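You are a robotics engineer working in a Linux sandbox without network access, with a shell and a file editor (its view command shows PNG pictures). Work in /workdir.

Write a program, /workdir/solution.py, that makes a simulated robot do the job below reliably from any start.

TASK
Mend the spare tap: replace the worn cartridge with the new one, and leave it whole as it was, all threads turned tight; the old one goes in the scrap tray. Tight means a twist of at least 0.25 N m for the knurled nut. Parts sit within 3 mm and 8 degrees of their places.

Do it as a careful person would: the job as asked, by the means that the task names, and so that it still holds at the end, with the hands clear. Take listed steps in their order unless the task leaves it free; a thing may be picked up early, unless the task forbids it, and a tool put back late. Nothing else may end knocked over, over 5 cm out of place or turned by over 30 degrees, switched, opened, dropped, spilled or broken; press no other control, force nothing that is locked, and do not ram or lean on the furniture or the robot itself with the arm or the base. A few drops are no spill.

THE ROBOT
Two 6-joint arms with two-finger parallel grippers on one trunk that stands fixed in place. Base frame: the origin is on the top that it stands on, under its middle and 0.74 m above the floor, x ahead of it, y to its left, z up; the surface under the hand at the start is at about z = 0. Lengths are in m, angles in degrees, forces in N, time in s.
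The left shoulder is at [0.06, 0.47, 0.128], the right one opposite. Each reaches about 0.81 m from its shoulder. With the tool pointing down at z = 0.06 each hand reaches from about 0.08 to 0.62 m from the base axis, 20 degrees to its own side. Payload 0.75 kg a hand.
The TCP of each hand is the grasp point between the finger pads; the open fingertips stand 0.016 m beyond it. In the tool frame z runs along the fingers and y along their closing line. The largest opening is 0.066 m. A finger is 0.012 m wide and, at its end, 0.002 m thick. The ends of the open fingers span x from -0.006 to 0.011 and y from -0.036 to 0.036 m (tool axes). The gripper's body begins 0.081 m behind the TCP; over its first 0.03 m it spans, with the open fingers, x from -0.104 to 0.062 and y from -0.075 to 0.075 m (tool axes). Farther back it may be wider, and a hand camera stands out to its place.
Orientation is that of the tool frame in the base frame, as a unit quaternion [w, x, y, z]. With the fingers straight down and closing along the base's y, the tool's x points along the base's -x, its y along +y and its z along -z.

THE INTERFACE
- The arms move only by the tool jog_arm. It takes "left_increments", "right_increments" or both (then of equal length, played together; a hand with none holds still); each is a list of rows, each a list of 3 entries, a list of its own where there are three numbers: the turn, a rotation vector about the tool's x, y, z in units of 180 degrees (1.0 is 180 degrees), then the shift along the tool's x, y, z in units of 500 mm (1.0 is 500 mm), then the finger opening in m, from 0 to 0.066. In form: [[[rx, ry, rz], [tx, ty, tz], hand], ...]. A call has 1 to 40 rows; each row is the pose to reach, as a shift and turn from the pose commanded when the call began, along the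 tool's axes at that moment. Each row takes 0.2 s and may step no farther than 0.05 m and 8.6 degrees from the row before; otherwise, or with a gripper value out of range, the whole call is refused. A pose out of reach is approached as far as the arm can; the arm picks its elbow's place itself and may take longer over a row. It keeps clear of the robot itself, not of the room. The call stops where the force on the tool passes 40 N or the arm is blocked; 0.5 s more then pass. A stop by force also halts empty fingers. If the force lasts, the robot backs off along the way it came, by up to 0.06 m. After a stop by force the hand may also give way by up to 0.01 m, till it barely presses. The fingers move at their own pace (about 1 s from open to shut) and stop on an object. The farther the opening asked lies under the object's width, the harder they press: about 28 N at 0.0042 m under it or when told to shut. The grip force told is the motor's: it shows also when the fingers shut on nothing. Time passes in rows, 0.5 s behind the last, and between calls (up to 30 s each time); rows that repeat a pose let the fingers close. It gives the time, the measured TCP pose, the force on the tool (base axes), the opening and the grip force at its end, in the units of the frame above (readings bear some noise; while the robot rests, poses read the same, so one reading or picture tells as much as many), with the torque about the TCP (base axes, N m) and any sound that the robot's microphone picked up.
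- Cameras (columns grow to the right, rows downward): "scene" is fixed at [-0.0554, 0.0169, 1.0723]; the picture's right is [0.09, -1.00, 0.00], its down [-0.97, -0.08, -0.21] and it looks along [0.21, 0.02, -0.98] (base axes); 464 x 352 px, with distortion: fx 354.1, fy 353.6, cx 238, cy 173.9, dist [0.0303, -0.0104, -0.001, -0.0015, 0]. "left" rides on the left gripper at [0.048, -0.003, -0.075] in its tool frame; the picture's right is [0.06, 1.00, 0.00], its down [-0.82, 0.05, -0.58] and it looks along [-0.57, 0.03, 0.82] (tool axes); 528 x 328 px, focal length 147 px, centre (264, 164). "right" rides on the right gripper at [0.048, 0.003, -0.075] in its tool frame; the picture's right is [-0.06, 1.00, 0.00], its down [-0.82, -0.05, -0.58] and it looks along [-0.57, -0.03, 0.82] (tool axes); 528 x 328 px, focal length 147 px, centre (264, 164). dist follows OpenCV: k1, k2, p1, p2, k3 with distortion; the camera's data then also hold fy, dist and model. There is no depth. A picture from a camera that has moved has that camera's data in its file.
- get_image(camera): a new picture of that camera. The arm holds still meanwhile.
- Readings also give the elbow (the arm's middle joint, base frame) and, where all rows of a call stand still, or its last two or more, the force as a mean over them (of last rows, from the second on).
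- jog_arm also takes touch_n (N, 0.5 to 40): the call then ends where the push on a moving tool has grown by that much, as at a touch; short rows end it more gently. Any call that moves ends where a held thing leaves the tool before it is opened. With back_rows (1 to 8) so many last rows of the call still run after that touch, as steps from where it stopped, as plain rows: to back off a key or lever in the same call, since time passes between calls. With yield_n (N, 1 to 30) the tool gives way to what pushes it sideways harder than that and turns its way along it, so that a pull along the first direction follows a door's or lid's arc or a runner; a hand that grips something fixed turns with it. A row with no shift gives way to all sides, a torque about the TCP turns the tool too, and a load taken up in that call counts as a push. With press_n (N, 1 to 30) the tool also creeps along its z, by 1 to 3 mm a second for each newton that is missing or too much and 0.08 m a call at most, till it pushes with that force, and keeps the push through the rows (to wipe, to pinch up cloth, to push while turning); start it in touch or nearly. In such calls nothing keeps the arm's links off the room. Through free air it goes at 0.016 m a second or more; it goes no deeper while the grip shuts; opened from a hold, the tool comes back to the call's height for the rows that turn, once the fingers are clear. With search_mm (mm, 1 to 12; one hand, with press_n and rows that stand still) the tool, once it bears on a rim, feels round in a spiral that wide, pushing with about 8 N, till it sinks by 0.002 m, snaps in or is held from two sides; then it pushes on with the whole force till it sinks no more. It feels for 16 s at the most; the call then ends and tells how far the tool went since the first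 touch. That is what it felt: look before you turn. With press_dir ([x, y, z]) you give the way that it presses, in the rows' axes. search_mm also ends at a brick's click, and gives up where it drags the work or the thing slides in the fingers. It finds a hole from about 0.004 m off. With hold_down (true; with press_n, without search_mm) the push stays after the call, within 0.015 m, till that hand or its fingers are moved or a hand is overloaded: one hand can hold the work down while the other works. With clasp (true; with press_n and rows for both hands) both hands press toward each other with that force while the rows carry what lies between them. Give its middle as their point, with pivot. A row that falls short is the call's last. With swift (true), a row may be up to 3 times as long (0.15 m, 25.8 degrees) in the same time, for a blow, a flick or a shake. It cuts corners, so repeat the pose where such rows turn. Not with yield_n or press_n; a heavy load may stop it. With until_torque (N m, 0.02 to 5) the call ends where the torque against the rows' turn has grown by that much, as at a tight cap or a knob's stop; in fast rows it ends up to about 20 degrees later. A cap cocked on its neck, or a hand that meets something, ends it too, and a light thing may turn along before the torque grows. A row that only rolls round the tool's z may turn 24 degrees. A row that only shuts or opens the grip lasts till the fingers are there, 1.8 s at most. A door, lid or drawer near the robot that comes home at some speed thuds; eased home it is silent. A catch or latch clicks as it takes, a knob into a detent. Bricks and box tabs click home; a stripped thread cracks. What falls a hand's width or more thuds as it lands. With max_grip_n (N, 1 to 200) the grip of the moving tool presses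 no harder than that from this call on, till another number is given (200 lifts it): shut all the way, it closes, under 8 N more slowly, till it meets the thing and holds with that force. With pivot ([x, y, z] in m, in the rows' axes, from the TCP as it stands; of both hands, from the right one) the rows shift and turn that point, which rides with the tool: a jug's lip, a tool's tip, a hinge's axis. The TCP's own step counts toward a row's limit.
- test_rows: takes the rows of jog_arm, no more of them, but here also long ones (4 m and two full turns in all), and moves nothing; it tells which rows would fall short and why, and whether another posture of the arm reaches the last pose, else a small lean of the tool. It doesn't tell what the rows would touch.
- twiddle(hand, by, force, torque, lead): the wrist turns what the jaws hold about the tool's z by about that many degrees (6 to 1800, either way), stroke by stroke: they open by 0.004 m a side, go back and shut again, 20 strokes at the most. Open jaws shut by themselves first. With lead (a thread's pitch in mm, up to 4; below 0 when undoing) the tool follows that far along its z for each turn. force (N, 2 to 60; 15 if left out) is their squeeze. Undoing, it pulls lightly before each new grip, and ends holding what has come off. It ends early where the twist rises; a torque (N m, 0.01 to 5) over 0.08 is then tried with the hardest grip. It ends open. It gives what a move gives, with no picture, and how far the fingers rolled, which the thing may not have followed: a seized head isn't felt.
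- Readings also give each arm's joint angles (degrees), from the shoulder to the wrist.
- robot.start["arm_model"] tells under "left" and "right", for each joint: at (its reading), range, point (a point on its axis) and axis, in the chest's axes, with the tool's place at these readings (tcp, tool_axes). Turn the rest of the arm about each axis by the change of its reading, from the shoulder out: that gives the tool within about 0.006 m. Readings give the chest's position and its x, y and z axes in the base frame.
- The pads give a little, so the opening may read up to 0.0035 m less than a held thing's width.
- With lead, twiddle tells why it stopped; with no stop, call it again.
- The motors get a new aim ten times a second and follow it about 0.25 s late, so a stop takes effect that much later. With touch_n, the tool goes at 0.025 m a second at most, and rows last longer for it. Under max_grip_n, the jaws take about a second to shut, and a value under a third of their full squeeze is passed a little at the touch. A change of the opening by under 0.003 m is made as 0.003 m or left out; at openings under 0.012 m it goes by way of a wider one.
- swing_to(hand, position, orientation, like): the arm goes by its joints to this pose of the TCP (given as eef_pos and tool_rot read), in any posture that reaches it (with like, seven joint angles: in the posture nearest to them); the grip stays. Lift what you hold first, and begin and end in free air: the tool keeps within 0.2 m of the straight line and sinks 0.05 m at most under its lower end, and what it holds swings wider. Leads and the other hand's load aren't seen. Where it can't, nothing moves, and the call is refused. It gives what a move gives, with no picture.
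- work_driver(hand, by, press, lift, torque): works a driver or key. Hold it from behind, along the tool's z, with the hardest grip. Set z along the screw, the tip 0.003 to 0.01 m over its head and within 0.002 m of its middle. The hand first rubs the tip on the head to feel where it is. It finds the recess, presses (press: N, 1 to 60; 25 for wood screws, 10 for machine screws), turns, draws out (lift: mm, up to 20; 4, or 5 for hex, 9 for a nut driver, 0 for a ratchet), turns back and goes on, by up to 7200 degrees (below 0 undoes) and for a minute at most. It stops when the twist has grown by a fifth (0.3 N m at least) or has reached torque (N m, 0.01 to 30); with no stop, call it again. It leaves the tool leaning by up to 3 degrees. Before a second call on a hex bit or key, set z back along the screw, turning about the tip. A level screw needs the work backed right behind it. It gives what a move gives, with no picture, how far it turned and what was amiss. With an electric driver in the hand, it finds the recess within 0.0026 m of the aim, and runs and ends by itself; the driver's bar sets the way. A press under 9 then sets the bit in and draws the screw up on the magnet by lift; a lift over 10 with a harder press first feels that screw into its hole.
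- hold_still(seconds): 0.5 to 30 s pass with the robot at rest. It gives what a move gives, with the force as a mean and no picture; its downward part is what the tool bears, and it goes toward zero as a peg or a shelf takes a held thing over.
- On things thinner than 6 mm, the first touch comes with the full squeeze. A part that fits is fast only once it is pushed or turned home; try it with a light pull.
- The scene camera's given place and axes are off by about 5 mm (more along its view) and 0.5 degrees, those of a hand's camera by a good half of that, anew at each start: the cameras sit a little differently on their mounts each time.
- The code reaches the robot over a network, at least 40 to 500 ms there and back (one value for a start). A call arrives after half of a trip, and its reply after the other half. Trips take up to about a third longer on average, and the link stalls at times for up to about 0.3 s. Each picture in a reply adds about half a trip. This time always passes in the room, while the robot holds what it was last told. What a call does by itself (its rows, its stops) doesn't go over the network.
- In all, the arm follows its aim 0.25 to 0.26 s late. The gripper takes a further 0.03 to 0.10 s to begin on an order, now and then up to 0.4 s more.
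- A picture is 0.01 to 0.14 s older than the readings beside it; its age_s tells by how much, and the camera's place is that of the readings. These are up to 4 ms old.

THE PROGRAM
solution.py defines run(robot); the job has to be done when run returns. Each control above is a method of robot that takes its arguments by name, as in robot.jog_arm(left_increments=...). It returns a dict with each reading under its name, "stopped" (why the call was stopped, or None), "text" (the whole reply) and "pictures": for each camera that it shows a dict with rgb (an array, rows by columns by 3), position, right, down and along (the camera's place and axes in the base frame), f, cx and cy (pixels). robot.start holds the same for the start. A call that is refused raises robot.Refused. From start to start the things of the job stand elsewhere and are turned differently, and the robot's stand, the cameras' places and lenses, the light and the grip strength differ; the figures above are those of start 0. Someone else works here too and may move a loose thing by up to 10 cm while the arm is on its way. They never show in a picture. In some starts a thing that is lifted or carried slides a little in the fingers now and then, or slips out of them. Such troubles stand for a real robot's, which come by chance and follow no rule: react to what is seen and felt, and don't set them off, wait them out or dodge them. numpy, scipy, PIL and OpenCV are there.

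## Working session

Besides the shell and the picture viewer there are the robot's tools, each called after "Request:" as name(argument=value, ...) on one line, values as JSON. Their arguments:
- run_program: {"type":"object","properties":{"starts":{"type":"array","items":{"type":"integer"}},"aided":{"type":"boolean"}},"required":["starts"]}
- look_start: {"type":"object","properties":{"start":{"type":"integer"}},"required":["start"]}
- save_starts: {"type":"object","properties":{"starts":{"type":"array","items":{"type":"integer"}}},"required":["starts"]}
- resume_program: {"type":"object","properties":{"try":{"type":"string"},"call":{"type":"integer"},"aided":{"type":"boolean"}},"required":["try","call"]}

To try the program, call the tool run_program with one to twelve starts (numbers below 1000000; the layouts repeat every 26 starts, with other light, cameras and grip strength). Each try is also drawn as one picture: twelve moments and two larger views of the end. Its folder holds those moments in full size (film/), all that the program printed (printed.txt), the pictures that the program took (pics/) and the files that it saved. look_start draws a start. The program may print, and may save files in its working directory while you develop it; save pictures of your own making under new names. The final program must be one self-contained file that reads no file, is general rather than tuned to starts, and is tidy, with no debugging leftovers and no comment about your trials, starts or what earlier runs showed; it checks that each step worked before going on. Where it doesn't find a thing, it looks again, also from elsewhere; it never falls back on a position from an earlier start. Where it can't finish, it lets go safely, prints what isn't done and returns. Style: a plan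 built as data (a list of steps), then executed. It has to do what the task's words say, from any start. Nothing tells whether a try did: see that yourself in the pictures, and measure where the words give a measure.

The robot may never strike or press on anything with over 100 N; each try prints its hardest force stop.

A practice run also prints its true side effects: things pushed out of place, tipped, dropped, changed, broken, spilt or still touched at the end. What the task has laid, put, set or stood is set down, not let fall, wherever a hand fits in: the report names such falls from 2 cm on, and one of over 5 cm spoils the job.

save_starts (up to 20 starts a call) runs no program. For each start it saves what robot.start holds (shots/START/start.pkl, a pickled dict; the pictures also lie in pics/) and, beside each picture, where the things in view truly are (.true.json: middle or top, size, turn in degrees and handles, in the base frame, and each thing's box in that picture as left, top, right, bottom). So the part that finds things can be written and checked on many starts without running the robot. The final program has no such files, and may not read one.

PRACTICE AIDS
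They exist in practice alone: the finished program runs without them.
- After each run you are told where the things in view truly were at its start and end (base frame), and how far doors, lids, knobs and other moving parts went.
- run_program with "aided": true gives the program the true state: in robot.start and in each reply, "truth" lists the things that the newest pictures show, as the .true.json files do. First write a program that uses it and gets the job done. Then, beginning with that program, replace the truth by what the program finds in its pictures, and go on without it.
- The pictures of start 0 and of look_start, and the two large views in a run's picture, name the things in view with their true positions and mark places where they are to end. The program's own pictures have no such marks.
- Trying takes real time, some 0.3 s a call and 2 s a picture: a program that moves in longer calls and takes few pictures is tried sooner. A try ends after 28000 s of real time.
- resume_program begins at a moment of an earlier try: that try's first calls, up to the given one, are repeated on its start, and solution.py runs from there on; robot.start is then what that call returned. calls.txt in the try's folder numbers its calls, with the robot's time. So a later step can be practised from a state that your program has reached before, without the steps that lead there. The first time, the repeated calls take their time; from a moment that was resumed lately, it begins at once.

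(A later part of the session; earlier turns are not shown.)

Request:
run_program(starts=[117,118,119,120,121,122,123,124,125,126,127,128], aided=true)

```text
start 117: the program ran to its end; ended at 2358 s after 1896 calls; force stops 0; side effects: none; picture: runs/039_start117/film.png
truly, at the start (base frame, m): spare tap middle [0.192, -0.05, 0.067], turned -88.0 degrees; new cartridge middle [0.066, 0.191, 0.041], turned -106.0 degrees; mixer handle middle [0.191, -0.05, 0.177], turned -88.0 degrees; dome cover middle [0.221, -0.049, 0.139], turned -88.0 degrees; scrap tray top [0.149, -0.225, 0.004], turned -79.0 degrees; scrap tray middle [0.149, -0.225, 0.013], turned -79.0 degrees; leaflet middle [0.455, -0.02, 0.133], turned -85.0 degrees; parts tray middle [0.128, 0.236, 0.006], turned -106.0 degrees; napkin middle [0.372, -0.533, 0.027], its own corners [[0.411, -0.531, 0.006], [0.45, -0.594, 0.025], [0.287, -0.662, 0.007], [0.294, -0.414, 0.044]], 36% lying open
truly, at the end (base frame, m): spare tap middle [0.195, -0.052, 0.067], turned -91.0 degrees; mixer handle middle [0.194, -0.051, 0.177], turned -91.0 degrees; dome cover middle [0.225, -0.052, 0.139], turned -67.0 degrees; worn cartridge middle [0.143, -0.232, 0.041], turned -88.0 degrees; scrap tray top [0.149, -0.225, 0.004], turned -79.0 degrees; napkin middle [0.372, -0.533, 0.027], its own corners [[0.411, -0.531, 0.006], [0.45, -0.594, 0.025], [0.287, -0.662, 0.007], [0.294, -0.414, 0.044]], 36% lying open; linen basket middle [0.37, -0.555, 0.033], turned -90.0 degrees; scrap tray middle [0.149, -0.225, 0.013], turned -79.0 degrees; parts tray middle [0.126, 0.228, 0.006], turned -106.0 degrees; leaflet middle [0.455, -0.02, 0.133], turned -85.0 degrees
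#311 DROP thrust washer [ 314.0 -275.0  244.0]
#312 take off the thrust washer: the thrust washer has left the fingers
#521 DROP thrust washer [228.0 -55.0 240.0]
#522 put on the thrust washer: the thrust washer has left the fingers
#651 put on the thrust washer: the thrust washer is not as it seemed
#691 put on the thrust washer: the mixer handle has left the fingers
#899 put on the thrust washer: the thrust washer does not go on
#1133 DROP limiter ring [ 270.0 -344.0   90.0]
#1134 put on the limiter ring: the limiter ring has left the fingers
#1214 DROP dome cover [ 277.0 -194.0  110.0]
#1215 put on the dome cover: the dome cover has left the fingers
#1294 put on the dome cover: the dome cover is not on its seat
#1487 put on the dome cover: the dome cover does not go on
#1725 put on the mixer handle: the mixer handle is not on its seat
END 1896 clock 2358

start 118: the program ran to its end; ended at 1326 s after 825 calls; force stops 0; side effects: none; picture: runs/039_start118/film.png
truly, at the start (base frame, m): spare tap middle [0.2, -0.033, 0.067], turned -110.0 degrees; new cartridge middle [0.064, 0.205, 0.041], turned -125.0 degrees; mixer handle middle [0.199, -0.033, 0.177], turned -110.0 degrees; dome cover middle [0.228, -0.043, 0.139], turned -110.0 degrees; scrap tray top [0.126, -0.23, 0.004], turned -66.0 degrees; napkin middle [0.372, -0.533, 0.027], its own corners [[0.411, -0.531, 0.006], [0.45, -0.594, 0.025], [0.287, -0.662, 0.007], [0.294, -0.414, 0.044]], 36% lying open; linen basket middle [0.37, -0.555, 0.033], turned -90.0 degrees; scrap tray middle [0.126, -0.23, 0.013], turned -66.0 degrees; parts tray middle [0.136, 0.228, 0.006], turned -125.0 degrees
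truly, at the end (base frame, m): spare tap middle [0.2, -0.033, 0.067], turned -110.0 degrees; new cartridge middle [0.064, 0.205, 0.041], turned -125.0 degrees; thrust washer middle [0.228, -0.142, 0.002], turned -109.0 degrees; limiter ring middle [0.246, -0.304, 0.004], turned -179.0 degrees; mixer handle middle [0.271, -0.246, 0.012], turned -88.0 degrees; knurled nut middle [0.3, -0.346, 0.013], turned -17.0 degrees; dome cover middle [0.365, -0.289, 0.024], turned -71.0 degrees; worn cartridge middle [0.227, -0.043, 0.144], turned -110.0 degrees; scrap tray top [0.126, -0.23, 0.004], turned -66.0 degrees; napkin middle [0.372, -0.533, 0.027], its own corners [[0.411, -0.531, 0.006], [0.45, -0.594, 0.025], [0.287, -0.662, 0.007], [0.294, -0.414, 0.044]], 36% lying open; linen basket middle [0.37, -0.555, 0.033], turned -90.0 degrees; scrap tray middle [0.126, -0.23, 0.013], turned -66.0 degrees; parts tray middle [0.136, 0.228, 0.006], turned -125.0 degrees; leaflet middle [0.458, 0.021, 0.133], turned -93.0 degrees
#131 DROP dome cover [232.0 -61.0 241.0]
#132 take off the dome cover: the dome cover has left the fingers
#211 DROP limiter ring [231.0 -61.0 235.0]
#212 take off the limiter ring: the limiter ring has left the fingers
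#334 DROP knurled nut [230.0 -40.0 243.0]
#335 take off the knurled nut: the knurled nut has left the fingers
#405 DROP thrust washer [ 242.0 -173.0  242.0]
#406 take off the thrust washer: the thrust washer has left the fingers
#449 take off the thrust washer: the thrust washer was hemmed in
#502 take off the thrust washer: the thrust washer was hemmed in
#528 take off the thrust washer: the fingers did not get the thrust washer
#548 take off the thrust washer: the fingers met something on their way to the thrust washer
#569 take off the thrust washer: the fingers met something on their way to the thrust washer
#591 take off the thrust washer: the fingers met something on their way to the thrust washer
#637 take off the thrust washer: the thrust washer is not to be seen
#655 take off the thrust washer: the fingers met something on their way to the thrust washer
#675 take off the thrust washer: the fingers met something on their way to the thrust washer
#695 take off the thrust washer: the fingers met something on their way to the thrust washer
#719 take off the thrust washer: the fingers did not get the thrust washer
#765 take off the thrust washer: the thrust washer is not to be seen
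#783 take off the thrust washer: the fingers met something on their way to the thrust washer
#803 take off the thrust washer: the fingers met something on their way to the thrust washer
#823 take off the thrust washer: the fingers met something on their way to the thrust washer
#823 GAVE UP
END 825 clock 1326

start 119: the program ran to its end; ended at 2069 s after 1520 calls; force stops 0; side effects: none; picture: runs/039_start119/film.png
truly, at the start (base frame, m): spare tap middle [0.186, -0.061, 0.067], turned -112.0 degrees; new cartridge middle [0.065, 0.152, 0.041], turned -104.0 degrees; mixer handle middle [0.185, -0.06, 0.177], turned -112.0 degrees; dome cover middle [0.214, -0.072, 0.139], turned -112.0 degrees; scrap tray top [0.174, -0.286, 0.004], turned -95.0 degrees; napkin middle [0.373, -0.583, 0.027], its own corners [[0.411, -0.581, 0.006], [0.45, -0.644, 0.025], [0.287, -0.712, 0.007], [0.294, -0.464, 0.044]], 36% lying open; linen basket middle [0.37, -0.605, 0.033], turned -90.0 degrees; scrap tray middle [0.174, -0.286, 0.013], turned -95.0 degrees
truly, at the end (base frame, m): spare tap middle [0.187, -0.061, 0.067], turned -112.0 degrees; thrust washer middle [0.24, -0.15, 0.022], turned -102.0 degrees; limiter ring middle [0.383, -0.371, 0.004], turned -87.0 degrees; mixer handle middle [0.288, -0.36, 0.012], turned -86.0 degrees; knurled nut middle [0.455, -0.377, 0.013], turned -33.0 degrees; dome cover middle [0.262, -0.201, 0.024], turned -86.0 degrees; worn cartridge middle [0.213, -0.072, 0.144], turned -112.0 degrees; scrap tray top [0.174, -0.286, 0.004], turned -95.0 degrees; scrap tray middle [0.174, -0.286, 0.013], turned -95.0 degrees; napkin middle [0.373, -0.583, 0.027], its own corners [[0.411, -0.581,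 0.006], [0.45, -0.644, 0.025], [0.287, -0.712, 0.007], [0.294, -0.464, 0.044]], 36% lying open; linen basket middle [0.37, -0.605, 0.033], turned -90.0 degrees; parts tray middle [0.11, 0.204, 0.006], turned -101.0 degrees; leaflet middle [0.44, -0.06, 0.133], turned -95.0 degrees
#314 DROP thrust washer [ 256.0 -200.0  242.0]
#315 take off the thrust washer: the thrust washer has left the fingers
#368 take off the thrust washer: the thrust washer is not to be seen
#449 take off the thrust washer: the fingers did not get the thrust washer
#527 take off the thrust washer: there is no way to take the thrust washer
#613 take off the thrust washer: the fingers met something on their way to the thrust washer
#701 take off the thrust washer: the fingers did not get the thrust washer
#762 take off the thrust washer: the left arm did not get to where it was sent
#840 take off the thrust washer: there is no way to take the thrust washer
#899 take off the thrust washer: the thrust washer is not to be seen
#987 take off the thrust washer: the fingers did not get the thrust washer
#1070 take off the thrust washer: the fingers did not get the thrust washer
#1141 take off the thrust washer: the thrust washer is not to be seen
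#1244 take off the thrust washer: the fingers did not get the thrust washer
#1342 take off the thrust washer: the fingers did not get the thrust washer
#1424 take off the thrust washer: the fingers met something on their way to the thrust washer
#1518 take off the thrust washer: the fingers did not get the thrust washer
#1518 GAVE UP
END 1520 clock 2069

start 120: the program did not end by itself; ended at 44540 s after 46359 calls; force stops 0; side effects: none; picture: runs/039_start120/film.png
truly, at the start (base frame, m): spare tap middle [0.214, -0.001, 0.067], turned -60.0 degrees; new cartridge middle [0.144, 0.182, 0.041], turned -73.0 degrees; mixer handle middle [0.213, -0.002, 0.177], turned -60.0 degrees; dome cover middle [0.239, 0.014, 0.139], turned -60.0 degrees; scrap tray top [0.17, -0.226, 0.004], turned -61.0 degrees; leaflet middle [0.443, -0.007, 0.133], turned -90.0 degrees; scrap tray middle [0.17, -0.226, 0.013], turned -61.0 degrees; parts tray middle [0.17, 0.253, 0.006], turned -73.0 degrees
truly, at the end (base frame, m): spare tap middle [0.214, -0.001, 0.067], turned -60.0 degrees; new cartridge middle [0.239, 0.014, 0.144], turned -62.0 degrees; thrust washer middle [0.257, 0.082, 0.022], turned -79.0 degrees; limiter ring middle [0.292, 0.315, 0.004], turned -86.0 degrees; mixer handle middle [0.304, 0.368, 0.012], turned -85.0 degrees; knurled nut middle [0.448, 0.371, 0.013], turned -89.0 degrees; dome cover middle [0.286, 0.147, 0.024], turned -86.0 degrees; worn cartridge middle [0.169, -0.223, 0.041], turned -62.0 degrees; scrap tray top [0.17, -0.226, 0.004], turned -61.0 degrees; parts tray middle [0.167, 0.256, 0.006], turned -72.0 degrees; napkin middle [0.373, -0.533, 0.027], its own corners [[0.411, -0.531, 0.006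], [0.45, -0.594, 0.025], [0.287, -0.662, 0.007], [0.294, -0.414, 0.044]], 36% lying open; linen basket middle [0.37, -0.555, 0.033], turned -90.0 degrees; scrap tray middle [0.17, -0.226, 0.013], turned -61.0 degrees
#263 DROP knurled nut [424.0 285.0 236.0]
#264 take off the knurled nut: the knurled nut has left the fingers
#284 take off the knurled nut: the fingers met something on their way to the knurled nut
#296 take off the knurled nut: the mixer handle is not as it seemed
#353 take off the knurled nut: the knurled nut was hemmed in
#586 DROP thrust washer [251.0  46.0 249.0]
#587 put on the thrust washer: the thrust washer has left the fingers

start 121: the program ran to its end; ended at 1150 s after 965 calls; force stops 0; side effects: none; picture: runs/039_start121/film.png
truly, at the start (base frame, m): spare tap middle [0.172, -0.018, 0.067], turned -104.0 degrees; new cartridge middle [0.12, 0.144, 0.041], turned -79.0 degrees; mixer handle middle [0.171, -0.017, 0.177], turned -104.0 degrees; dome cover middle [0.201, -0.025, 0.139], turned -104.0 degrees; scrap tray top [0.12, -0.231, 0.004], turned -101.0 degrees; scrap tray middle [0.12, -0.231, 0.013], turned -101.0 degrees; napkin middle [0.372, -0.533, 0.027], its own corners [[0.411, -0.531, 0.006], [0.45, -0.594, 0.025], [0.287, -0.662, 0.007], [0.294, -0.414, 0.044]], 36% lying open; leaflet middle [0.442, 0.011, 0.133], turned -104.0 degrees; linen basket middle [0.37, -0.555, 0.033], turned -90.0 degrees; parts tray middle [0.154, 0.211, 0.006], turned -79.0 degrees
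truly, at the end (base frame, m): spare tap middle [0.174, -0.019, 0.067], turned -105.0 degrees; new cartridge middle [0.201, -0.027, 0.144], turned -105.0 degrees; mixer handle middle [0.173, -0.019, 0.177], turned -105.0 degrees; dome cover middle [0.202, -0.027, 0.139], turned -36.0 degrees; worn cartridge middle [0.125, -0.246, 0.041], turned -105.0 degrees; scrap tray top [0.121, -0.231, 0.004], turned -101.0 degrees; napkin middle [0.372, -0.533, 0.027], its own corners [[0.411, -0.531, 0.006], [0.45, -0.594, 0.025], [0.287, -0.662, 0.007], [0.294, -0.414, 0.044]], 36% lying open; linen basket middle [0.37, -0.555, 0.033], turned -90.0 degrees; parts tray middle [0.154, 0.211, 0.006], turned -79.0 degrees; scrap tray middle [0.121, -0.231, 0.013], turned -101.0 degrees; leaflet middle [0.442, 0.011, 0.133], turned -104.0 degrees
#138 take off the dome cover: the dome cover has left the fingers
#163 DROP dome cover [ 246.0 -222.0  238.0]
#164 take off the dome cover: the dome cover has left the fingers
#176 take off the dome cover: there is no way to take the dome cover
#185 take off the dome cover: there is no way to take the dome cover
#341 DROP knurled nut [ 222.0 -126.0  238.0]
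#342 take off the knurled nut: the knurled nut has left the fingers
#414 DROP thrust washer [ 422.0 -294.0  237.0]
#415 take off the thrust washer: the thrust washer has left the fingers
#442 take off the thrust washer: the thrust washer has left the fingers
END 965 clock 1150

start 122: the program ran to its end; ended at 1532 s after 1230 calls; force stops 0; side effects: none; picture: runs/039_start122/film.png
truly, at the start (base frame, m): spare tap middle [0.154, -0.036, 0.067], turned -88.0 degrees; new cartridge middle [0.078, 0.166, 0.041], turned -113.0 degrees; mixer handle middle [0.153, -0.036, 0.177], turned -88.0 degrees; dome cover middle [0.183, -0.035, 0.139], turned -88.0 degrees; scrap tray top [0.137, -0.245, 0.004], turned -90.0 degrees; scrap tray middle [0.137, -0.245, 0.013], turned -90.0 degrees; leaflet middle [0.442, -0.056, 0.133], turned -101.0 degrees; napkin middle [0.372, -0.583, 0.027], its own corners [[0.411, -0.581, 0.006], [0.45, -0.644, 0.025], [0.287, -0.712, 0.007], [0.294, -0.464, 0.044]], 36% lying open; linen basket middle [0.37, -0.605, 0.033], turned -90.0 degrees; parts tray middle [0.144, 0.203, 0.006], turned -113.0 degrees
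truly, at the end (base frame, m): spare tap middle [0.154, -0.036, 0.067], turned -88.0 degrees; new cartridge middle [0.182, -0.034, 0.144], turned -88.0 degrees; mixer handle middle [0.153, -0.035, 0.177], turned -89.0 degrees; knurled nut middle [0.183, -0.035, 0.135], turned -29.0 degrees; dome cover middle [0.183, -0.035, 0.139], turned -43.0 degrees; worn cartridge middle [0.133, -0.25, 0.041], turned -92.0 degrees; scrap tray top [0.136, -0.246, 0.004], turned -90.0 degrees; napkin middle [0.372, -0.583, 0.027], its own corners [[0.411, -0.581, 0.006], [0.45, -0.644, 0.025], [0.287, -0.712, 0.007], [0.294, -0.464, 0.044]], 36% lying open; scrap tray middle [0.136, -0.246, 0.013], turned -90.0 degrees; linen basket middle [0.37, -0.605, 0.033], turned -90.0 degrees; parts tray middle [0.145, 0.204, 0.006], turned -113.0 degrees; leaflet middle [0.442, -0.056, 0.133], turned -101.0 degrees
#174 DROP limiter ring [ 238.0 -196.0  239.0]
#175 take off the limiter ring: the limiter ring has left the fingers
#235 take off the limiter ring: the fingers met something on their way to the limiter ring
#332 take off the limiter ring: the limiter ring was hemmed in
#350 take off the limiter ring: the fingers met something on their way to the limiter ring
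#370 take off the limiter ring: the fingers met something on their way to the limiter ring
#398 take off the limiter ring: the fingers did not get the limiter ring
#669 DROP new cartridge [175.0 -37.0 262.0]
#670 put in the new cartridge: the new cartridge has left the fingers
#705 put in the new cartridge: the fingers met something on their way to the new cartridge
#732 put in the new cartridge: the fingers did not get the new cartridge
END 1230 clock 1532

start 123: the program ran to its end; ended at 2373 s after 1464 calls; force stops 0; side effects: none; picture: runs/039_start123/film.png
truly, at the start (base frame, m): spare tap middle [0.155, -0.127, 0.067], turned -99.0 degrees; new cartridge middle [0.115, 0.088, 0.041], turned -94.0 degrees; mixer handle middle [0.154, -0.127, 0.177], turned -99.0 degrees; dome cover middle [0.184, -0.132, 0.139], turned -99.0 degrees; scrap tray top [0.136, -0.318, 0.004], turned -129.0 degrees; napkin middle [0.373, -0.633, 0.027], its own corners [[0.411, -0.631, 0.006], [0.45, -0.694, 0.025], [0.287, -0.762, 0.007], [0.294, -0.514, 0.044]], 36% lying open; linen basket middle [0.37, -0.655, 0.033], turned -90.0 degrees; scrap tray middle [0.136, -0.318, 0.013], turned -129.0 degrees
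truly, at the end (base frame, m): spare tap middle [0.155, -0.127, 0.067], turned -99.0 degrees; mixer handle middle [0.154, -0.126, 0.177], turned -100.0 degrees; dome cover middle [0.184, -0.132, 0.139], turned 115.0 degrees; worn cartridge middle [0.128, -0.336, 0.019], turned -27.0 degrees; scrap tray top [0.127, -0.338, 0.004], turned -124.0 degrees; scrap tray middle [0.127, -0.338, 0.013], turned -124.0 degrees; napkin middle [0.373, -0.633, 0.027], its own corners [[0.411, -0.631, 0.006], [0.45, -0.694, 0.025], [0.287, -0.762, 0.007], [0.294, -0.514, 0.044]], 36% lying open; linen basket middle [0.37, -0.655, 0.033], turned -90.0 degrees; parts tray middle [0.165, 0.145, 0.006], turned -94.0 degrees; leaflet middle [0.446, -0.077, 0.133], turned -81.0 degrees
#367 DROP worn cartridge [ 166.0 -209.0  247.0]
#368 put the worn cartridge in the scrap tray: the worn cartridge has left the fingers
#390 put the worn cartridge in the scrap tray: the fingers did not get the worn cartridge
#418 put the worn cartridge in the scrap tray: the worn cartridge has left the fingers
#447 put the worn cartridge in the scrap tray: the fingers met something on their way to the worn cartridge
#477 put the worn cartridge in the scrap tray: the fingers met something on their way to the worn cartridge
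#507 put the worn cartridge in the scrap tray: the worn cartridge has left the fingers
#740 DROP thrust washer [ 219.0 -210.0  243.0]
#741 put on the thrust washer: the thrust washer has left the fingers
#821 DROP knurled nut [ 316.0 -305.0  243.0]
#822 put on the knurled nut: the knurled nut has left the fingers
#1005 DROP dome cover [ 208.0 -176.0  247.0]
#1006 put on the dome cover: the dome cover has left the fingers
#1070 put on the dome cover: there is no way to take the dome cover
END 1464 clock 2373

start 124: the program ran to its end; ended at 2038 s after 1203 calls; force stops 0; side effects: none; picture: runs/039_start124/film.png
truly, at the start (base frame, m): spare tap middle [0.209, -0.012, 0.067], turned -115.0 degrees; new cartridge middle [0.074, 0.166, 0.041], turned -91.0 degrees; mixer handle middle [0.208, -0.011, 0.177], turned -115.0 degrees; dome cover middle [0.236, -0.024, 0.139], turned -115.0 degrees; scrap tray top [0.133, -0.225, 0.004], turned -118.0 degrees; leaflet middle [0.45, -0.028, 0.133], turned -89.0 degrees; scrap tray middle [0.133, -0.225, 0.013], turned -118.0 degrees; parts tray middle [0.122, 0.225, 0.006], turned -91.0 degrees
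truly, at the end (base frame, m): spare tap middle [0.209, -0.012, 0.067], turned -115.0 degrees; new cartridge middle [0.235, -0.023, 0.144], turned -112.0 degrees; mixer handle middle [0.208, -0.011, 0.177], turned -113.0 degrees; dome cover middle [0.236, -0.024, 0.139], turned -6.0 degrees; worn cartridge middle [0.128, -0.224, 0.041], turned -111.0 degrees; scrap tray top [0.133, -0.225, 0.004], turned -118.0 degrees; napkin middle [0.373, -0.533, 0.027], its own corners [[0.411, -0.531, 0.006], [0.45, -0.594, 0.025], [0.287, -0.662, 0.007], [0.294, -0.414, 0.044]], 36% lying open; linen basket middle [0.37, -0.555, 0.033], turned -90.0 degrees; scrap tray middle [0.133, -0.225, 0.013], turned -118.0 degrees; parts tray middle [0.122, 0.225, 0.006], turned -91.0 degrees; leaflet middle [0.45, -0.028, 0.133], turned -89.0 degrees
#138 DROP dome cover [ 271.0 -131.0  238.0]
#139 take off the dome cover: the dome cover has left the fingers
#164 take off the dome cover: the fingers met something on their way to the dome cover
#198 take off the dome cover: the fingers met something on their way to the dome cover
#223 take off the dome cover: the fingers met something on their way to the dome cover
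#249 take off the dome cover: the fingers met something on their way to the dome cover
#282 take off the dome cover: the fingers did not get the dome cover
#313 take off the dome cover: the fingers did not get the dome cover
#392 DROP limiter ring [ 291.0 -201.0  240.0]
#393 take off the limiter ring: the limiter ring has left the fingers
#415 take off the limiter ring: the fingers met something on their way to the limiter ring
#438 take off the limiter ring: the fingers met something on their way to the limiter ring
#698 DROP new cartridge [ 90.0 124.0 248.0]
#699 put in the new cartridge: the new cartridge has left the fingers
#859 put on the knurled nut: the knurled nut is not as it seemed
#1047 DROP dome cover [ 343.0 -300.0  245.0]
#1048 put on the dome cover: the dome cover has left the fingers
END 1203 clock 2038

start 125: the program ran to its end; ended at 1858 s after 1147 calls; force stops 0; side effects: none; picture: runs/039_start125/film.png
truly, at the start (base frame, m): spare tap middle [0.216, -0.004, 0.067], turned -75.0 degrees; new cartridge middle [0.101, 0.183, 0.041], turned -93.0 degrees; mixer handle middle [0.215, -0.004, 0.177], turned -75.0 degrees; dome cover middle [0.245, 0.004, 0.139], turned -75.0 degrees; scrap tray top [0.145, -0.182, 0.004], turned -83.0 degrees; leaflet middle [0.453, 0.008, 0.133], turned -87.0 degrees; scrap tray middle [0.145, -0.182, 0.013], turned -83.0 degrees; parts tray middle [0.15, 0.241, 0.006], turned -93.0 degrees
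truly, at the end (base frame, m): spare tap middle [0.219, -0.002, 0.067], turned -72.0 degrees; mixer handle middle [0.217, -0.002, 0.177], turned -74.0 degrees; dome cover middle [0.247, 0.007, 0.139], turned 131.0 degrees; worn cartridge middle [0.138, -0.186, 0.018], turned -23.0 degrees; scrap tray top [0.145, -0.182, 0.004], turned -83.0 degrees; napkin middle [0.372, -0.533, 0.027], its own corners [[0.411, -0.531, 0.006], [0.45, -0.594, 0.025], [0.287, -0.662, 0.007], [0.294, -0.414, 0.044]], 36% lying open; linen basket middle [0.37, -0.555, 0.033], turned -90.0 degrees; parts tray middle [0.149, 0.24, 0.006], turned -93.0 degrees; scrap tray middle [0.145, -0.182, 0.013], turned -83.0 degrees
#94 DROP mixer handle [316.0 200.0 236.0]
#95 take off the mixer handle: the mixer handle has left the fingers
#160 DROP dome cover [314.0 166.0 235.0]
#161 take off the dome cover: the dome cover has left the fingers
#315 DROP knurled nut [375.0 194.0 233.0]
#316 take off the knurled nut: the knurled nut has left the fingers
#440 DROP worn cartridge [ 172.0 -131.0  239.0]
#441 put the worn cartridge in the scrap tray: the worn cartridge has left the fingers
#490 put the worn cartridge in the scrap tray: the fingers met something on their way to the worn cartridge
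#510 put the worn cartridge in the scrap tray: the fingers did not get the worn cartridge
#699 put on the knurled nut: the fingers did not get the knurled nut
#982 put on the mixer handle: the mixer handle has left the fingers
END 1147 clock 1858

start 126: the program ran to its end; ended at 1645 s after 1212 calls; force stops 0; side effects: none; picture: runs/039_start126/film.png
truly, at the start (base frame, m): spare tap middle [0.204, -0.037, 0.067], turned -77.0 degrees; new cartridge middle [0.116, 0.189, 0.041], turned -106.0 degrees; mixer handle middle [0.203, -0.037, 0.177], turned -77.0 degrees; dome cover middle [0.233, -0.03, 0.139], turned -77.0 degrees; scrap tray top [0.133, -0.24, 0.004], turned -104.0 degrees; scrap tray middle [0.133, -0.24, 0.013], turned -104.0 degrees; leaflet middle [0.434, -0.024, 0.133], turned -93.0 degrees; parts tray middle [0.176, 0.234, 0.006], turned -106.0 degrees; napkin middle [0.372, -0.533, 0.027], its own corners [[0.411, -0.531, 0.006], [0.45, -0.594, 0.025], [0.287, -0.662, 0.007], [0.294, -0.414, 0.044]], 36% lying open
truly, at the end (base frame, m): spare tap middle [0.204, -0.037, 0.067], turned -77.0 degrees; new cartridge middle [0.116, 0.189, 0.041], turned -106.0 degrees; limiter ring middle [0.251, -0.165, 0.051], turned -83.0 degrees; mixer handle middle [0.416, -0.38, 0.012], turned 80.0 degrees; knurled nut middle [0.233, -0.03, 0.135], turned -77.0 degrees; dome cover middle [0.261, -0.163, 0.024], turned -89.0 degrees; worn cartridge middle [0.232, -0.031, 0.144], turned -77.0 degrees; scrap tray top [0.131, -0.242, 0.004], turned -105.0 degrees; napkin middle [0.372, -0.533, 0.027], its own corners [[0.411, -0.531, 0.006], [0.45, -0.594, 0.025], [0.287, -0.662, 0.007], [0.294, -0.414, 0.044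]], 36% lying open; linen basket middle [0.37, -0.555, 0.033], turned -90.0 degrees; parts tray middle [0.176, 0.234, 0.006], turned -106.0 degrees; scrap tray middle [0.131, -0.242, 0.013], turned -105.0 degrees; leaflet middle [0.434, -0.024, 0.133], turned -93.0 degrees
#82 DROP mixer handle [249.0 -75.0 238.0]
#83 take off the mixer handle: the mixer handle has left the fingers
#203 DROP limiter ring [ 264.0 -212.0  238.0]
#204 take off the limiter ring: the limiter ring has left the fingers
#271 take off the limiter ring: the fingers met something on their way to the limiter ring
#332 take off the limiter ring: the limiter ring is not to be seen
#402 take off the limiter ring: the fingers met something on their way to the limiter ring
#477 take off the limiter ring: the fingers did not get the limiter ring
#558 take off the limiter ring: the fingers did not get the limiter ring
#634 take off the limiter ring: the fingers did not get the limiter ring
#689 take off the limiter ring: the limiter ring is not to be seen
#773 take off the limiter ring: the fingers did not get the limiter ring
#834 take off the limiter ring: the limiter ring is not to be seen
#911 take off the limiter ring: the fingers did not get the limiter ring
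#984 take off the limiter ring: the fingers met something on their way to the limiter ring
#1042 take off the limiter ring: the limiter ring is not to be seen
#1097 take off the limiter ring: the limiter ring is not to be seen
#1155 take off the limiter ring: the limiter ring is not to be seen
#1210 take off the limiter ring: the limiter ring is not to be seen
#1210 GAVE UP
END 1212 clock 1645

start 127: the program ran to its end; ended at 1058 s after 924 calls; force stops 0; side effects: none; picture: runs/039_start127/film.png
truly, at the start (base frame, m): spare tap middle [0.227, 0.028, 0.067], turned -84.0 degrees; new cartridge middle [0.126, 0.178, 0.041], turned -88.0 degrees; mixer handle middle [0.226, 0.028, 0.177], turned -84.0 degrees; dome cover middle [0.257, 0.031, 0.139], turned -84.0 degrees; scrap tray top [0.144, -0.208, 0.004], turned -99.0 degrees; leaflet middle [0.453, -0.01, 0.133], turned -90.0 degrees; scrap tray middle [0.144, -0.208, 0.013], turned -99.0 degrees; parts tray middle [0.17, 0.24, 0.006], turned -88.0 degrees
truly, at the end (base frame, m): spare tap middle [0.227, 0.028, 0.067], turned -84.0 degrees; mixer handle middle [0.226, 0.028, 0.177], turned -84.0 degrees; dome cover middle [0.257, 0.031, 0.139], turned -83.0 degrees; worn cartridge middle [0.145, -0.207, 0.041], turned -81.0 degrees; scrap tray top [0.144, -0.208, 0.004], turned -99.0 degrees; napkin middle [0.372, -0.533, 0.027], its own corners [[0.411, -0.531, 0.006], [0.45, -0.594, 0.025], [0.287, -0.662, 0.007], [0.294, -0.414, 0.044]], 36% lying open; linen basket middle [0.37, -0.555, 0.033], turned -90.0 degrees; parts tray middle [0.17, 0.24, 0.006], turned -88.0 degrees; scrap tray middle [0.144, -0.208, 0.013], turned -99.0 degrees
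#418 put in the new cartridge: the new cartridge has left the fingers
#477 DROP new cartridge [175.0 124.0 252.0]
#478 put in the new cartridge: the new cartridge has left the fingers
#544 DROP thrust washer [380.0 373.0  85.0]
#545 put on the thrust washer: the thrust washer has left the fingers
#725 DROP limiter ring [270.0 102.0 250.0]
#726 put on the limiter ring: the limiter ring has left the fingers
END 924 clock 1058

start 128: the program ran to its end; ended at 2198 s after 1347 calls; force stops 0; side effects: none; picture: runs/039_start128/film.png
truly, at the start (base frame, m): spare tap middle [0.225, -0.04, 0.067], turned -80.0 degrees; new cartridge middle [0.078, 0.164, 0.041], turned -108.0 degrees; mixer handle middle [0.224, -0.041, 0.177], turned -80.0 degrees; dome cover middle [0.255, -0.035, 0.139], turned -80.0 degrees; scrap tray top [0.139, -0.224, 0.004], turned -77.0 degrees; scrap tray middle [0.139, -0.224, 0.013], turned -77.0 degrees; leaflet middle [0.454, 0.012, 0.133], turned -87.0 degrees; napkin middle [0.372, -0.533, 0.027], its own corners [[0.411, -0.531, 0.006], [0.45, -0.594, 0.025], [0.287, -0.662, 0.007], [0.294, -0.414, 0.044]], 36% lying open; parts tray middle [0.14, 0.208, 0.006], turned -108.0 degrees
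truly, at the end (base frame, m): 
#311 DROP thrust washer [ 295.0 -242.0  238.0]
#312 take off the thrust washer: the thrust washer has left the fingers
#391 DROP worn cartridge [ 215.0 -100.0  238.0]
#392 put the worn cartridge in the scrap tray: the worn cartridge has left the fingers
#452 put the worn cartridge in the scrap tray: the worn cartridge is not to be seen
#522 put the worn cartridge in the scrap tray: the worn cartridge is not to be seen
#585 put the worn cartridge in the scrap tray: the worn cartridge is not to be seen
#642 put the worn cartridge in the scrap tray: the worn cartridge is not to be seen
#709 put the worn cartridge in the scrap tray: the worn cartridge is not to be seen
#769 put the worn cartridge in the scrap tray: the worn cartridge is not to be seen
#832 put the worn cartridge in the scrap tray: the worn cartridge is not to be seen
#898 put the worn cartridge in the scrap tray: the worn cartridge is not to be seen
#955 put the worn cartridge in the scrap tray: the worn cartridge is not to be seen
#1015 put the worn cartridge in the scrap tray: the worn cartridge is not to be seen
#1085 put the worn cartridge in the scrap tray: the worn cartridge is not to be seen
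#1145 put the worn cartridge in the scrap tray: the worn cartridge is not to be seen
#1215 put the worn cartridge in the scrap tray: the worn cartridge is not to be seen
#1285 put the worn cartridge in the scrap tray: the worn cartridge is not to be seen
#1345 put the worn cartridge in the scrap tray: the worn cartridge is not to be seen
#1345 GAVE UP
END 1347 clock 2198
```

```bash
cd /workdir; ls -la runs/039_start120 | head; ls runs/039_start120 | wc -l; L=runs/039_start120/log.txt; wc -l $L; grep -n "^!!\|^   > \|^== " $L | tail -12; tail -3 $L | cut -c1-300; tail -3 runs/039_start120/calls.txt | cut -c1-300
```

```text
total 67832
drwxr-xr-x   4 agent agent     4096 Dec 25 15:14 .
drwxr-xr-x 150 agent agent     4096 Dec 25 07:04 ..
-rw-r--r--   1 agent agent  8320052 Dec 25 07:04 before.pkl
-rw-r--r--   1 agent agent  1090652 Jan  1  1970 calls.txt
drwxr-xr-x   2 agent agent     4096 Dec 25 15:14 film
-rw-r--r--   1 agent agent  1023778 Jan  1  1970 film.png
-rw-r--r--   1 agent agent    24524 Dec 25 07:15 fits.pkl
-rw-r--r--   1 agent agent 11609009 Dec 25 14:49 log.txt
drwxr-xr-x   2 agent agent     4096 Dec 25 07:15 pics
110
46722 runs/039_start120/log.txt
915:   > survey thrust washer
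923:   > survey thrust washer
931:   > find_loose left thrust washer
942:   > survey thrust washer
950:   > survey thrust washer
956:   > survey thrust washer
964:   > survey thrust washer
970:   > survey thrust washer
976:   > find_loose left thrust washer
987:   > pick thrust washer
988:   > choose thrust washer
998:   > take left thrust washer
  #46356 44538s l [194.6 376.7  44.4] yaw 98.4 lean [-0.2 -0.6] F [0.1, -0.5, 0.6] Tz -0.01 w 53.1 g 0.1  ["left hand out of reach, approached as far as the arm can: row 1 (row 1: the arm would meet the robot's body; short by 0.01 m and 0.0 degrees)"]
  #46357 44538s l [194.6 376.7  44.4] yaw 98.4 lean [-0.2 -0.6] F [0.4, -0.5, 0.3] Tz -0.02 w 53.1 g 0.1  ["left hand out of reach, approached as far as the arm can: row 1 (row 1: the arm would meet the robot's body; short by 0.009 m and 0.0 degrees)"]
  #46358 44539s l [194.6 376.7  44.4] yaw 98.4 lean [-0.2 -0.6] F [-0.6, 0.4, 0.6] Tz 0.02 w 53.1 g 0.0  ["left hand out of reach, approached as far as the arm can: row 1 (row 1: the arm would meet the robot's body; short by 0.01 m and 0.0 degrees)"]
46357 44538.4 s jog_arm
46358 44539.3 s jog_arm
46359 44540.3 s jog_arm
```

```bash
cd /workdir; grep -n "while " src/*.py; head -1100 runs/039_start120/log.txt > /tmp/l120 && cp /tmp/l120 runs/039_start120/log.txt; W=200 ./lv 039_start120 washer 586 700 | head -50; ./lg 039_start120 washer 640 660 | tail -12 | cut -c1-260
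```

```text
src/d_arm.py:177:        while (left := self.height - target[2, 3] + feel) > .001:
src/f_job.py:753:    while left and job.attempt(left[0]):
!! DROP thrust washer [251 46 249]
!! put on the thrust washer: the thrust washer has left the fingers
 > take_hanging left thrust washer
 #590 look washer [257, 82, 22] y-79 t0
 fit_hanging 0.58 [243 17 141]
 < take_hanging False
 #593 look washer [257, 82, 22] y-79 t0
 < survey (0.22, 0.1) at 593
 likely thrust washer 7 spots 0.3s: 0.54 [116 176 18] t91; 0.39 [119 182 13] t90; 0.27 [124 189 8] t0; 0.26 [160 150 13] t89; 0.25 [194 156 23] t89
 #596 look washer [257, 82, 22] y-79 t0
 < survey (0.34, 0.1) at 596
 likely thrust washer 7 spots 0.3s: 0.48 [253 91 4] t0; 0.47 [256 91 16] t0; 0.41 [248 81 18] t90; 0.41 [246 86 31] t91; 0.40 [251 82 41] t90
 #601 look washer [257, 82, 22] y-79 t0
 < survey (0.22, -0.1) at 601
 likely thrust washer 4 spots 0.2s: 0.32 [155 135 23] t91; 0.24 [146 -189 13] t91; 0.22 [150 145 3] t0; 0.00 [130 -177 -1] t0; 0.00 [188 -171 -1] t0
 #606 look washer [257, 82, 22] y-79 t0
 < survey (0.1, 0.1) at 606
 likely thrust washer 13 spots 0.3s: 0.82 [121 167 23] t91; 0.78 [120 162 18] t89; 0.48 [115 173 23] t90; 0.40 [125 171 -1] t0; 0.31 [105 166 9] t0
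 #609 look washer [257, 82, 22] y-79 t0
 likely thrust washer 1 spots 0.2s: 0.40 [119 155 18] t89; 0.37 [135 144 13] t89; 0.35 [131 146 23] t91; 0.33 [115 155 18] t92; 0.31 [132 156 4] t0
 fit_loose 0.48 [113 168 15]
 fit_loose 0.32 [154 148 16]
 fit_loose 0.31 [149 145 26]
 fit_loose 0.66 [123 163 15]
 fit_loose 0.37 [126 166 -3]
 < find_loose None
 #614 look washer [257, 82, 22] y-79 t0
 < survey (0.34, -0.1) at 614
 likely thrust washer 1 spots 0.1s: 0.00 [298 155 -1] t0; 0.00 [318 153 13] t90; 0.00 [323 154 13] t90; 0.00 [320 156 13] t90; 0.00 [296 140 13] t90
 #617 look washer [257, 82, 22] y-79 t0
 < survey (0.1, -0.1) at 617
 likely thrust washer 4 spots 0.2s: 0.61 [101 167 18] t88; 0.56 [101 162 23] t90; 0.28 [85 175 -1] t0; 0.22 [155 -173 13] t91; 0.00 [160 -185 -1] t0
 #622 look washer [257, 82, 22] y-79 t0
 < survey (0.22, 0.3) at 622
 likely thrust washer 11 spots 0.4s: 0.55 [158 364 18] t90; 0.55 [208 376 23] t90; 0.49 [240 70 -1] t0; 0.48 [151 361 18] t89; 0.48 [244 88 26] t0
 #625 look washer [257, 82, 22] y-79 t0
 < survey (0.34, 0.3) at 625
 likely thrust washer 1 spots 0.1s: 0.14 [308 167 18] t90; 0.00 [310 184 -1] t0; 0.00 [312 180 13] t90; 0.00 [308 157 13] t90; 0.00 [317 185 13] t90
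 #628 look 
 < survey (0.1, 0.3) at 628
 likely thrust washer 11 spots 0.3s: 0.78 [98 339 13] t90; 0.65 [207 366 23] t90; 0.59 [203 367 23] t90; 0.58 [99 170 13] t91; 0.57 [120 153 18] t90
 #631 look washer [257, 82, 22] y-79 t0
 likely thrust washer 1 spots 0.2s: 0.61 [203 373 13] t92; 0.61 [203 373 13] t88; 0.41 [223 362 18] t90; 0.41 [223 362 18] t90; 0.29 [208 362 8] t0
 fit_loose 0.85 [204 369 7]
 fit_loose 0.23 [202 374 7]
 fit_loose 0.00 [221 362 12]
 fit_loose 0.00 [225 364 12]
 fit_loose 0.48 [207 358 6]
 < find_loose 0.73 [203 373 13] t92; 0.35 [203 373 13] t88; 0.27 [208 362 8] t0; 0.21 [223 362 18] t90; 0.21 [223 362 18] t90
 < choose (Grasp(stage=2, yaw=180, pitch=0, grip=Grip(height=0.002, width=0.033)), 0)
 #649 889s l [194.7 376.0 46.2] yaw 98.1 lean [-0.0 -0.4] F [0.0, -0.2, 1.5] Tz -0.02 w 53.1 g 0.1 ["left hand out of reach, approached as far as the arm can: row 1 (row 1: the arm would meet the robot's body; short by 0.011 m and 0.0 degrees)"]
 #650 890s l [194.7 376.0 46.1] yaw 98.1 lean [-0.1 -0.3] F [-0.3, 0.7, 0.1] Tz 0.01 w 53.1 g 0.0 ["left hand out of reach, approached as far as the arm can: row 1 (row 1: the arm would meet the robot's body; short by 0.009 m and 0.0 degrees)"]
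 #651 891s l [194.6 376.0 46.0] yaw 98.1 lean [-0.1 -0.3] F [0.1, 0.0, 0.9] Tz -0.04 w 53.1 g 0.0 ["left hand out of reach, approached as far as the arm can: row 1 (row 1: the arm would meet the robot's body; short by 0.011 m and 0.0 degrees)"]
 #652 892s l [194.6 376.1 46.0] yaw 98.1 lean [-0.1 -0.3] F [-0.3, -0.4, 1.1] Tz -0.01 w 53.1 g 0.0 ["left hand out of reach, approached as far as the arm can: row 1 (row 1: the arm would meet the robot's body; short by 0.01 m and 0.0 degrees)"]
 #653 893s l [194.5 376.1 45.9] yaw 98.1 lean [-0.1 -0.5] F [0.1, 0.4, 1.0] Tz -0.01 w 53.1 g 0.1 ["left hand out of reach, approached as far as the arm can: row 1 (row 1: the arm would meet the robot's body; short by 0.011 m and 0.0 degrees)"]
 #654 894s l [194.5 376.1 45.9] yaw 98.1 lean [-0.1 -0.5] F [-0.6, -0.8, 0.0] Tz -0.03 w 53.1 g 0.1 ["left hand out of reach, approached as far as the arm can: row 1 (row 1: the arm would meet the robot's body; short by 0.01 m and 1.0 degrees)"]
 #655 894s l [194.4 376.2 45.8] yaw 98.1 lean [-0.1 -0.5] F [0.0, 0.3, 0.7] Tz -0.01 w 53.1 g 0.2 ["left hand out of reach, approached as far as the arm can: row 1 (row 1: the arm would meet the robot's body; short by 0.009 m and 1.0 degrees)"]
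 #656 895s l [194.4 376.2 45.8] yaw 98.1 lean [-0.1 -0.5] F [0.0, 0.3, 2.1] Tz 0.0 w 53.1 g 0.1 ["left hand out of reach, approached as far as the arm can: row 1 (row 1: the arm would meet the robot's body; short by 0.011 m and 1.0 degrees)"]
 #657 896s l [194.4 376.2 45.8] yaw 98.1 lean [-0.1 -0.5] F [-0.4, 0.5, 0.6] Tz -0.07 w 53.1 g 0.0 ["left hand out of reach, approached as far as the arm can: row 1 (row 1: the arm would meet the robot's body; short by 0.01 m and 1.0 degrees)"]
 #658 897s l [195.0 375.8 45.4] yaw 98.1 lean [-0.0 -0.4] F [-1.2, 0.4, 1.9] Tz 0.0 w 53.1 g 0.0 ["left hand out of reach, approached as far as the arm can: row 1 (row 1: the arm would meet the robot's body; short by 0.008 m and 0.0 degrees)"]
 #659 898s l [194.9 375.9 45.3] yaw 98.1 lean [-0.0 -0.4] F [-0.7, 0.2, 0.8] Tz 0.0 w 53.1 g 0.0 ["left hand out of reach, approached as far as the arm can: row 1 (row 1: the arm would meet the robot's body; short by 0.01 m and 0.0 degrees)"]
 #660 899s l [194.9 375.9 45.2] yaw 98.1 lean [-0.1 -0.5] F [-1.1, 0.6, 1.3] Tz -0.02 w 53.1 g 0.1 ["left hand out of reach, approached as far as the arm can: row 1 (row 1: the arm would meet the robot's body; short by 0.01 m and 0.0 degrees)"]
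```

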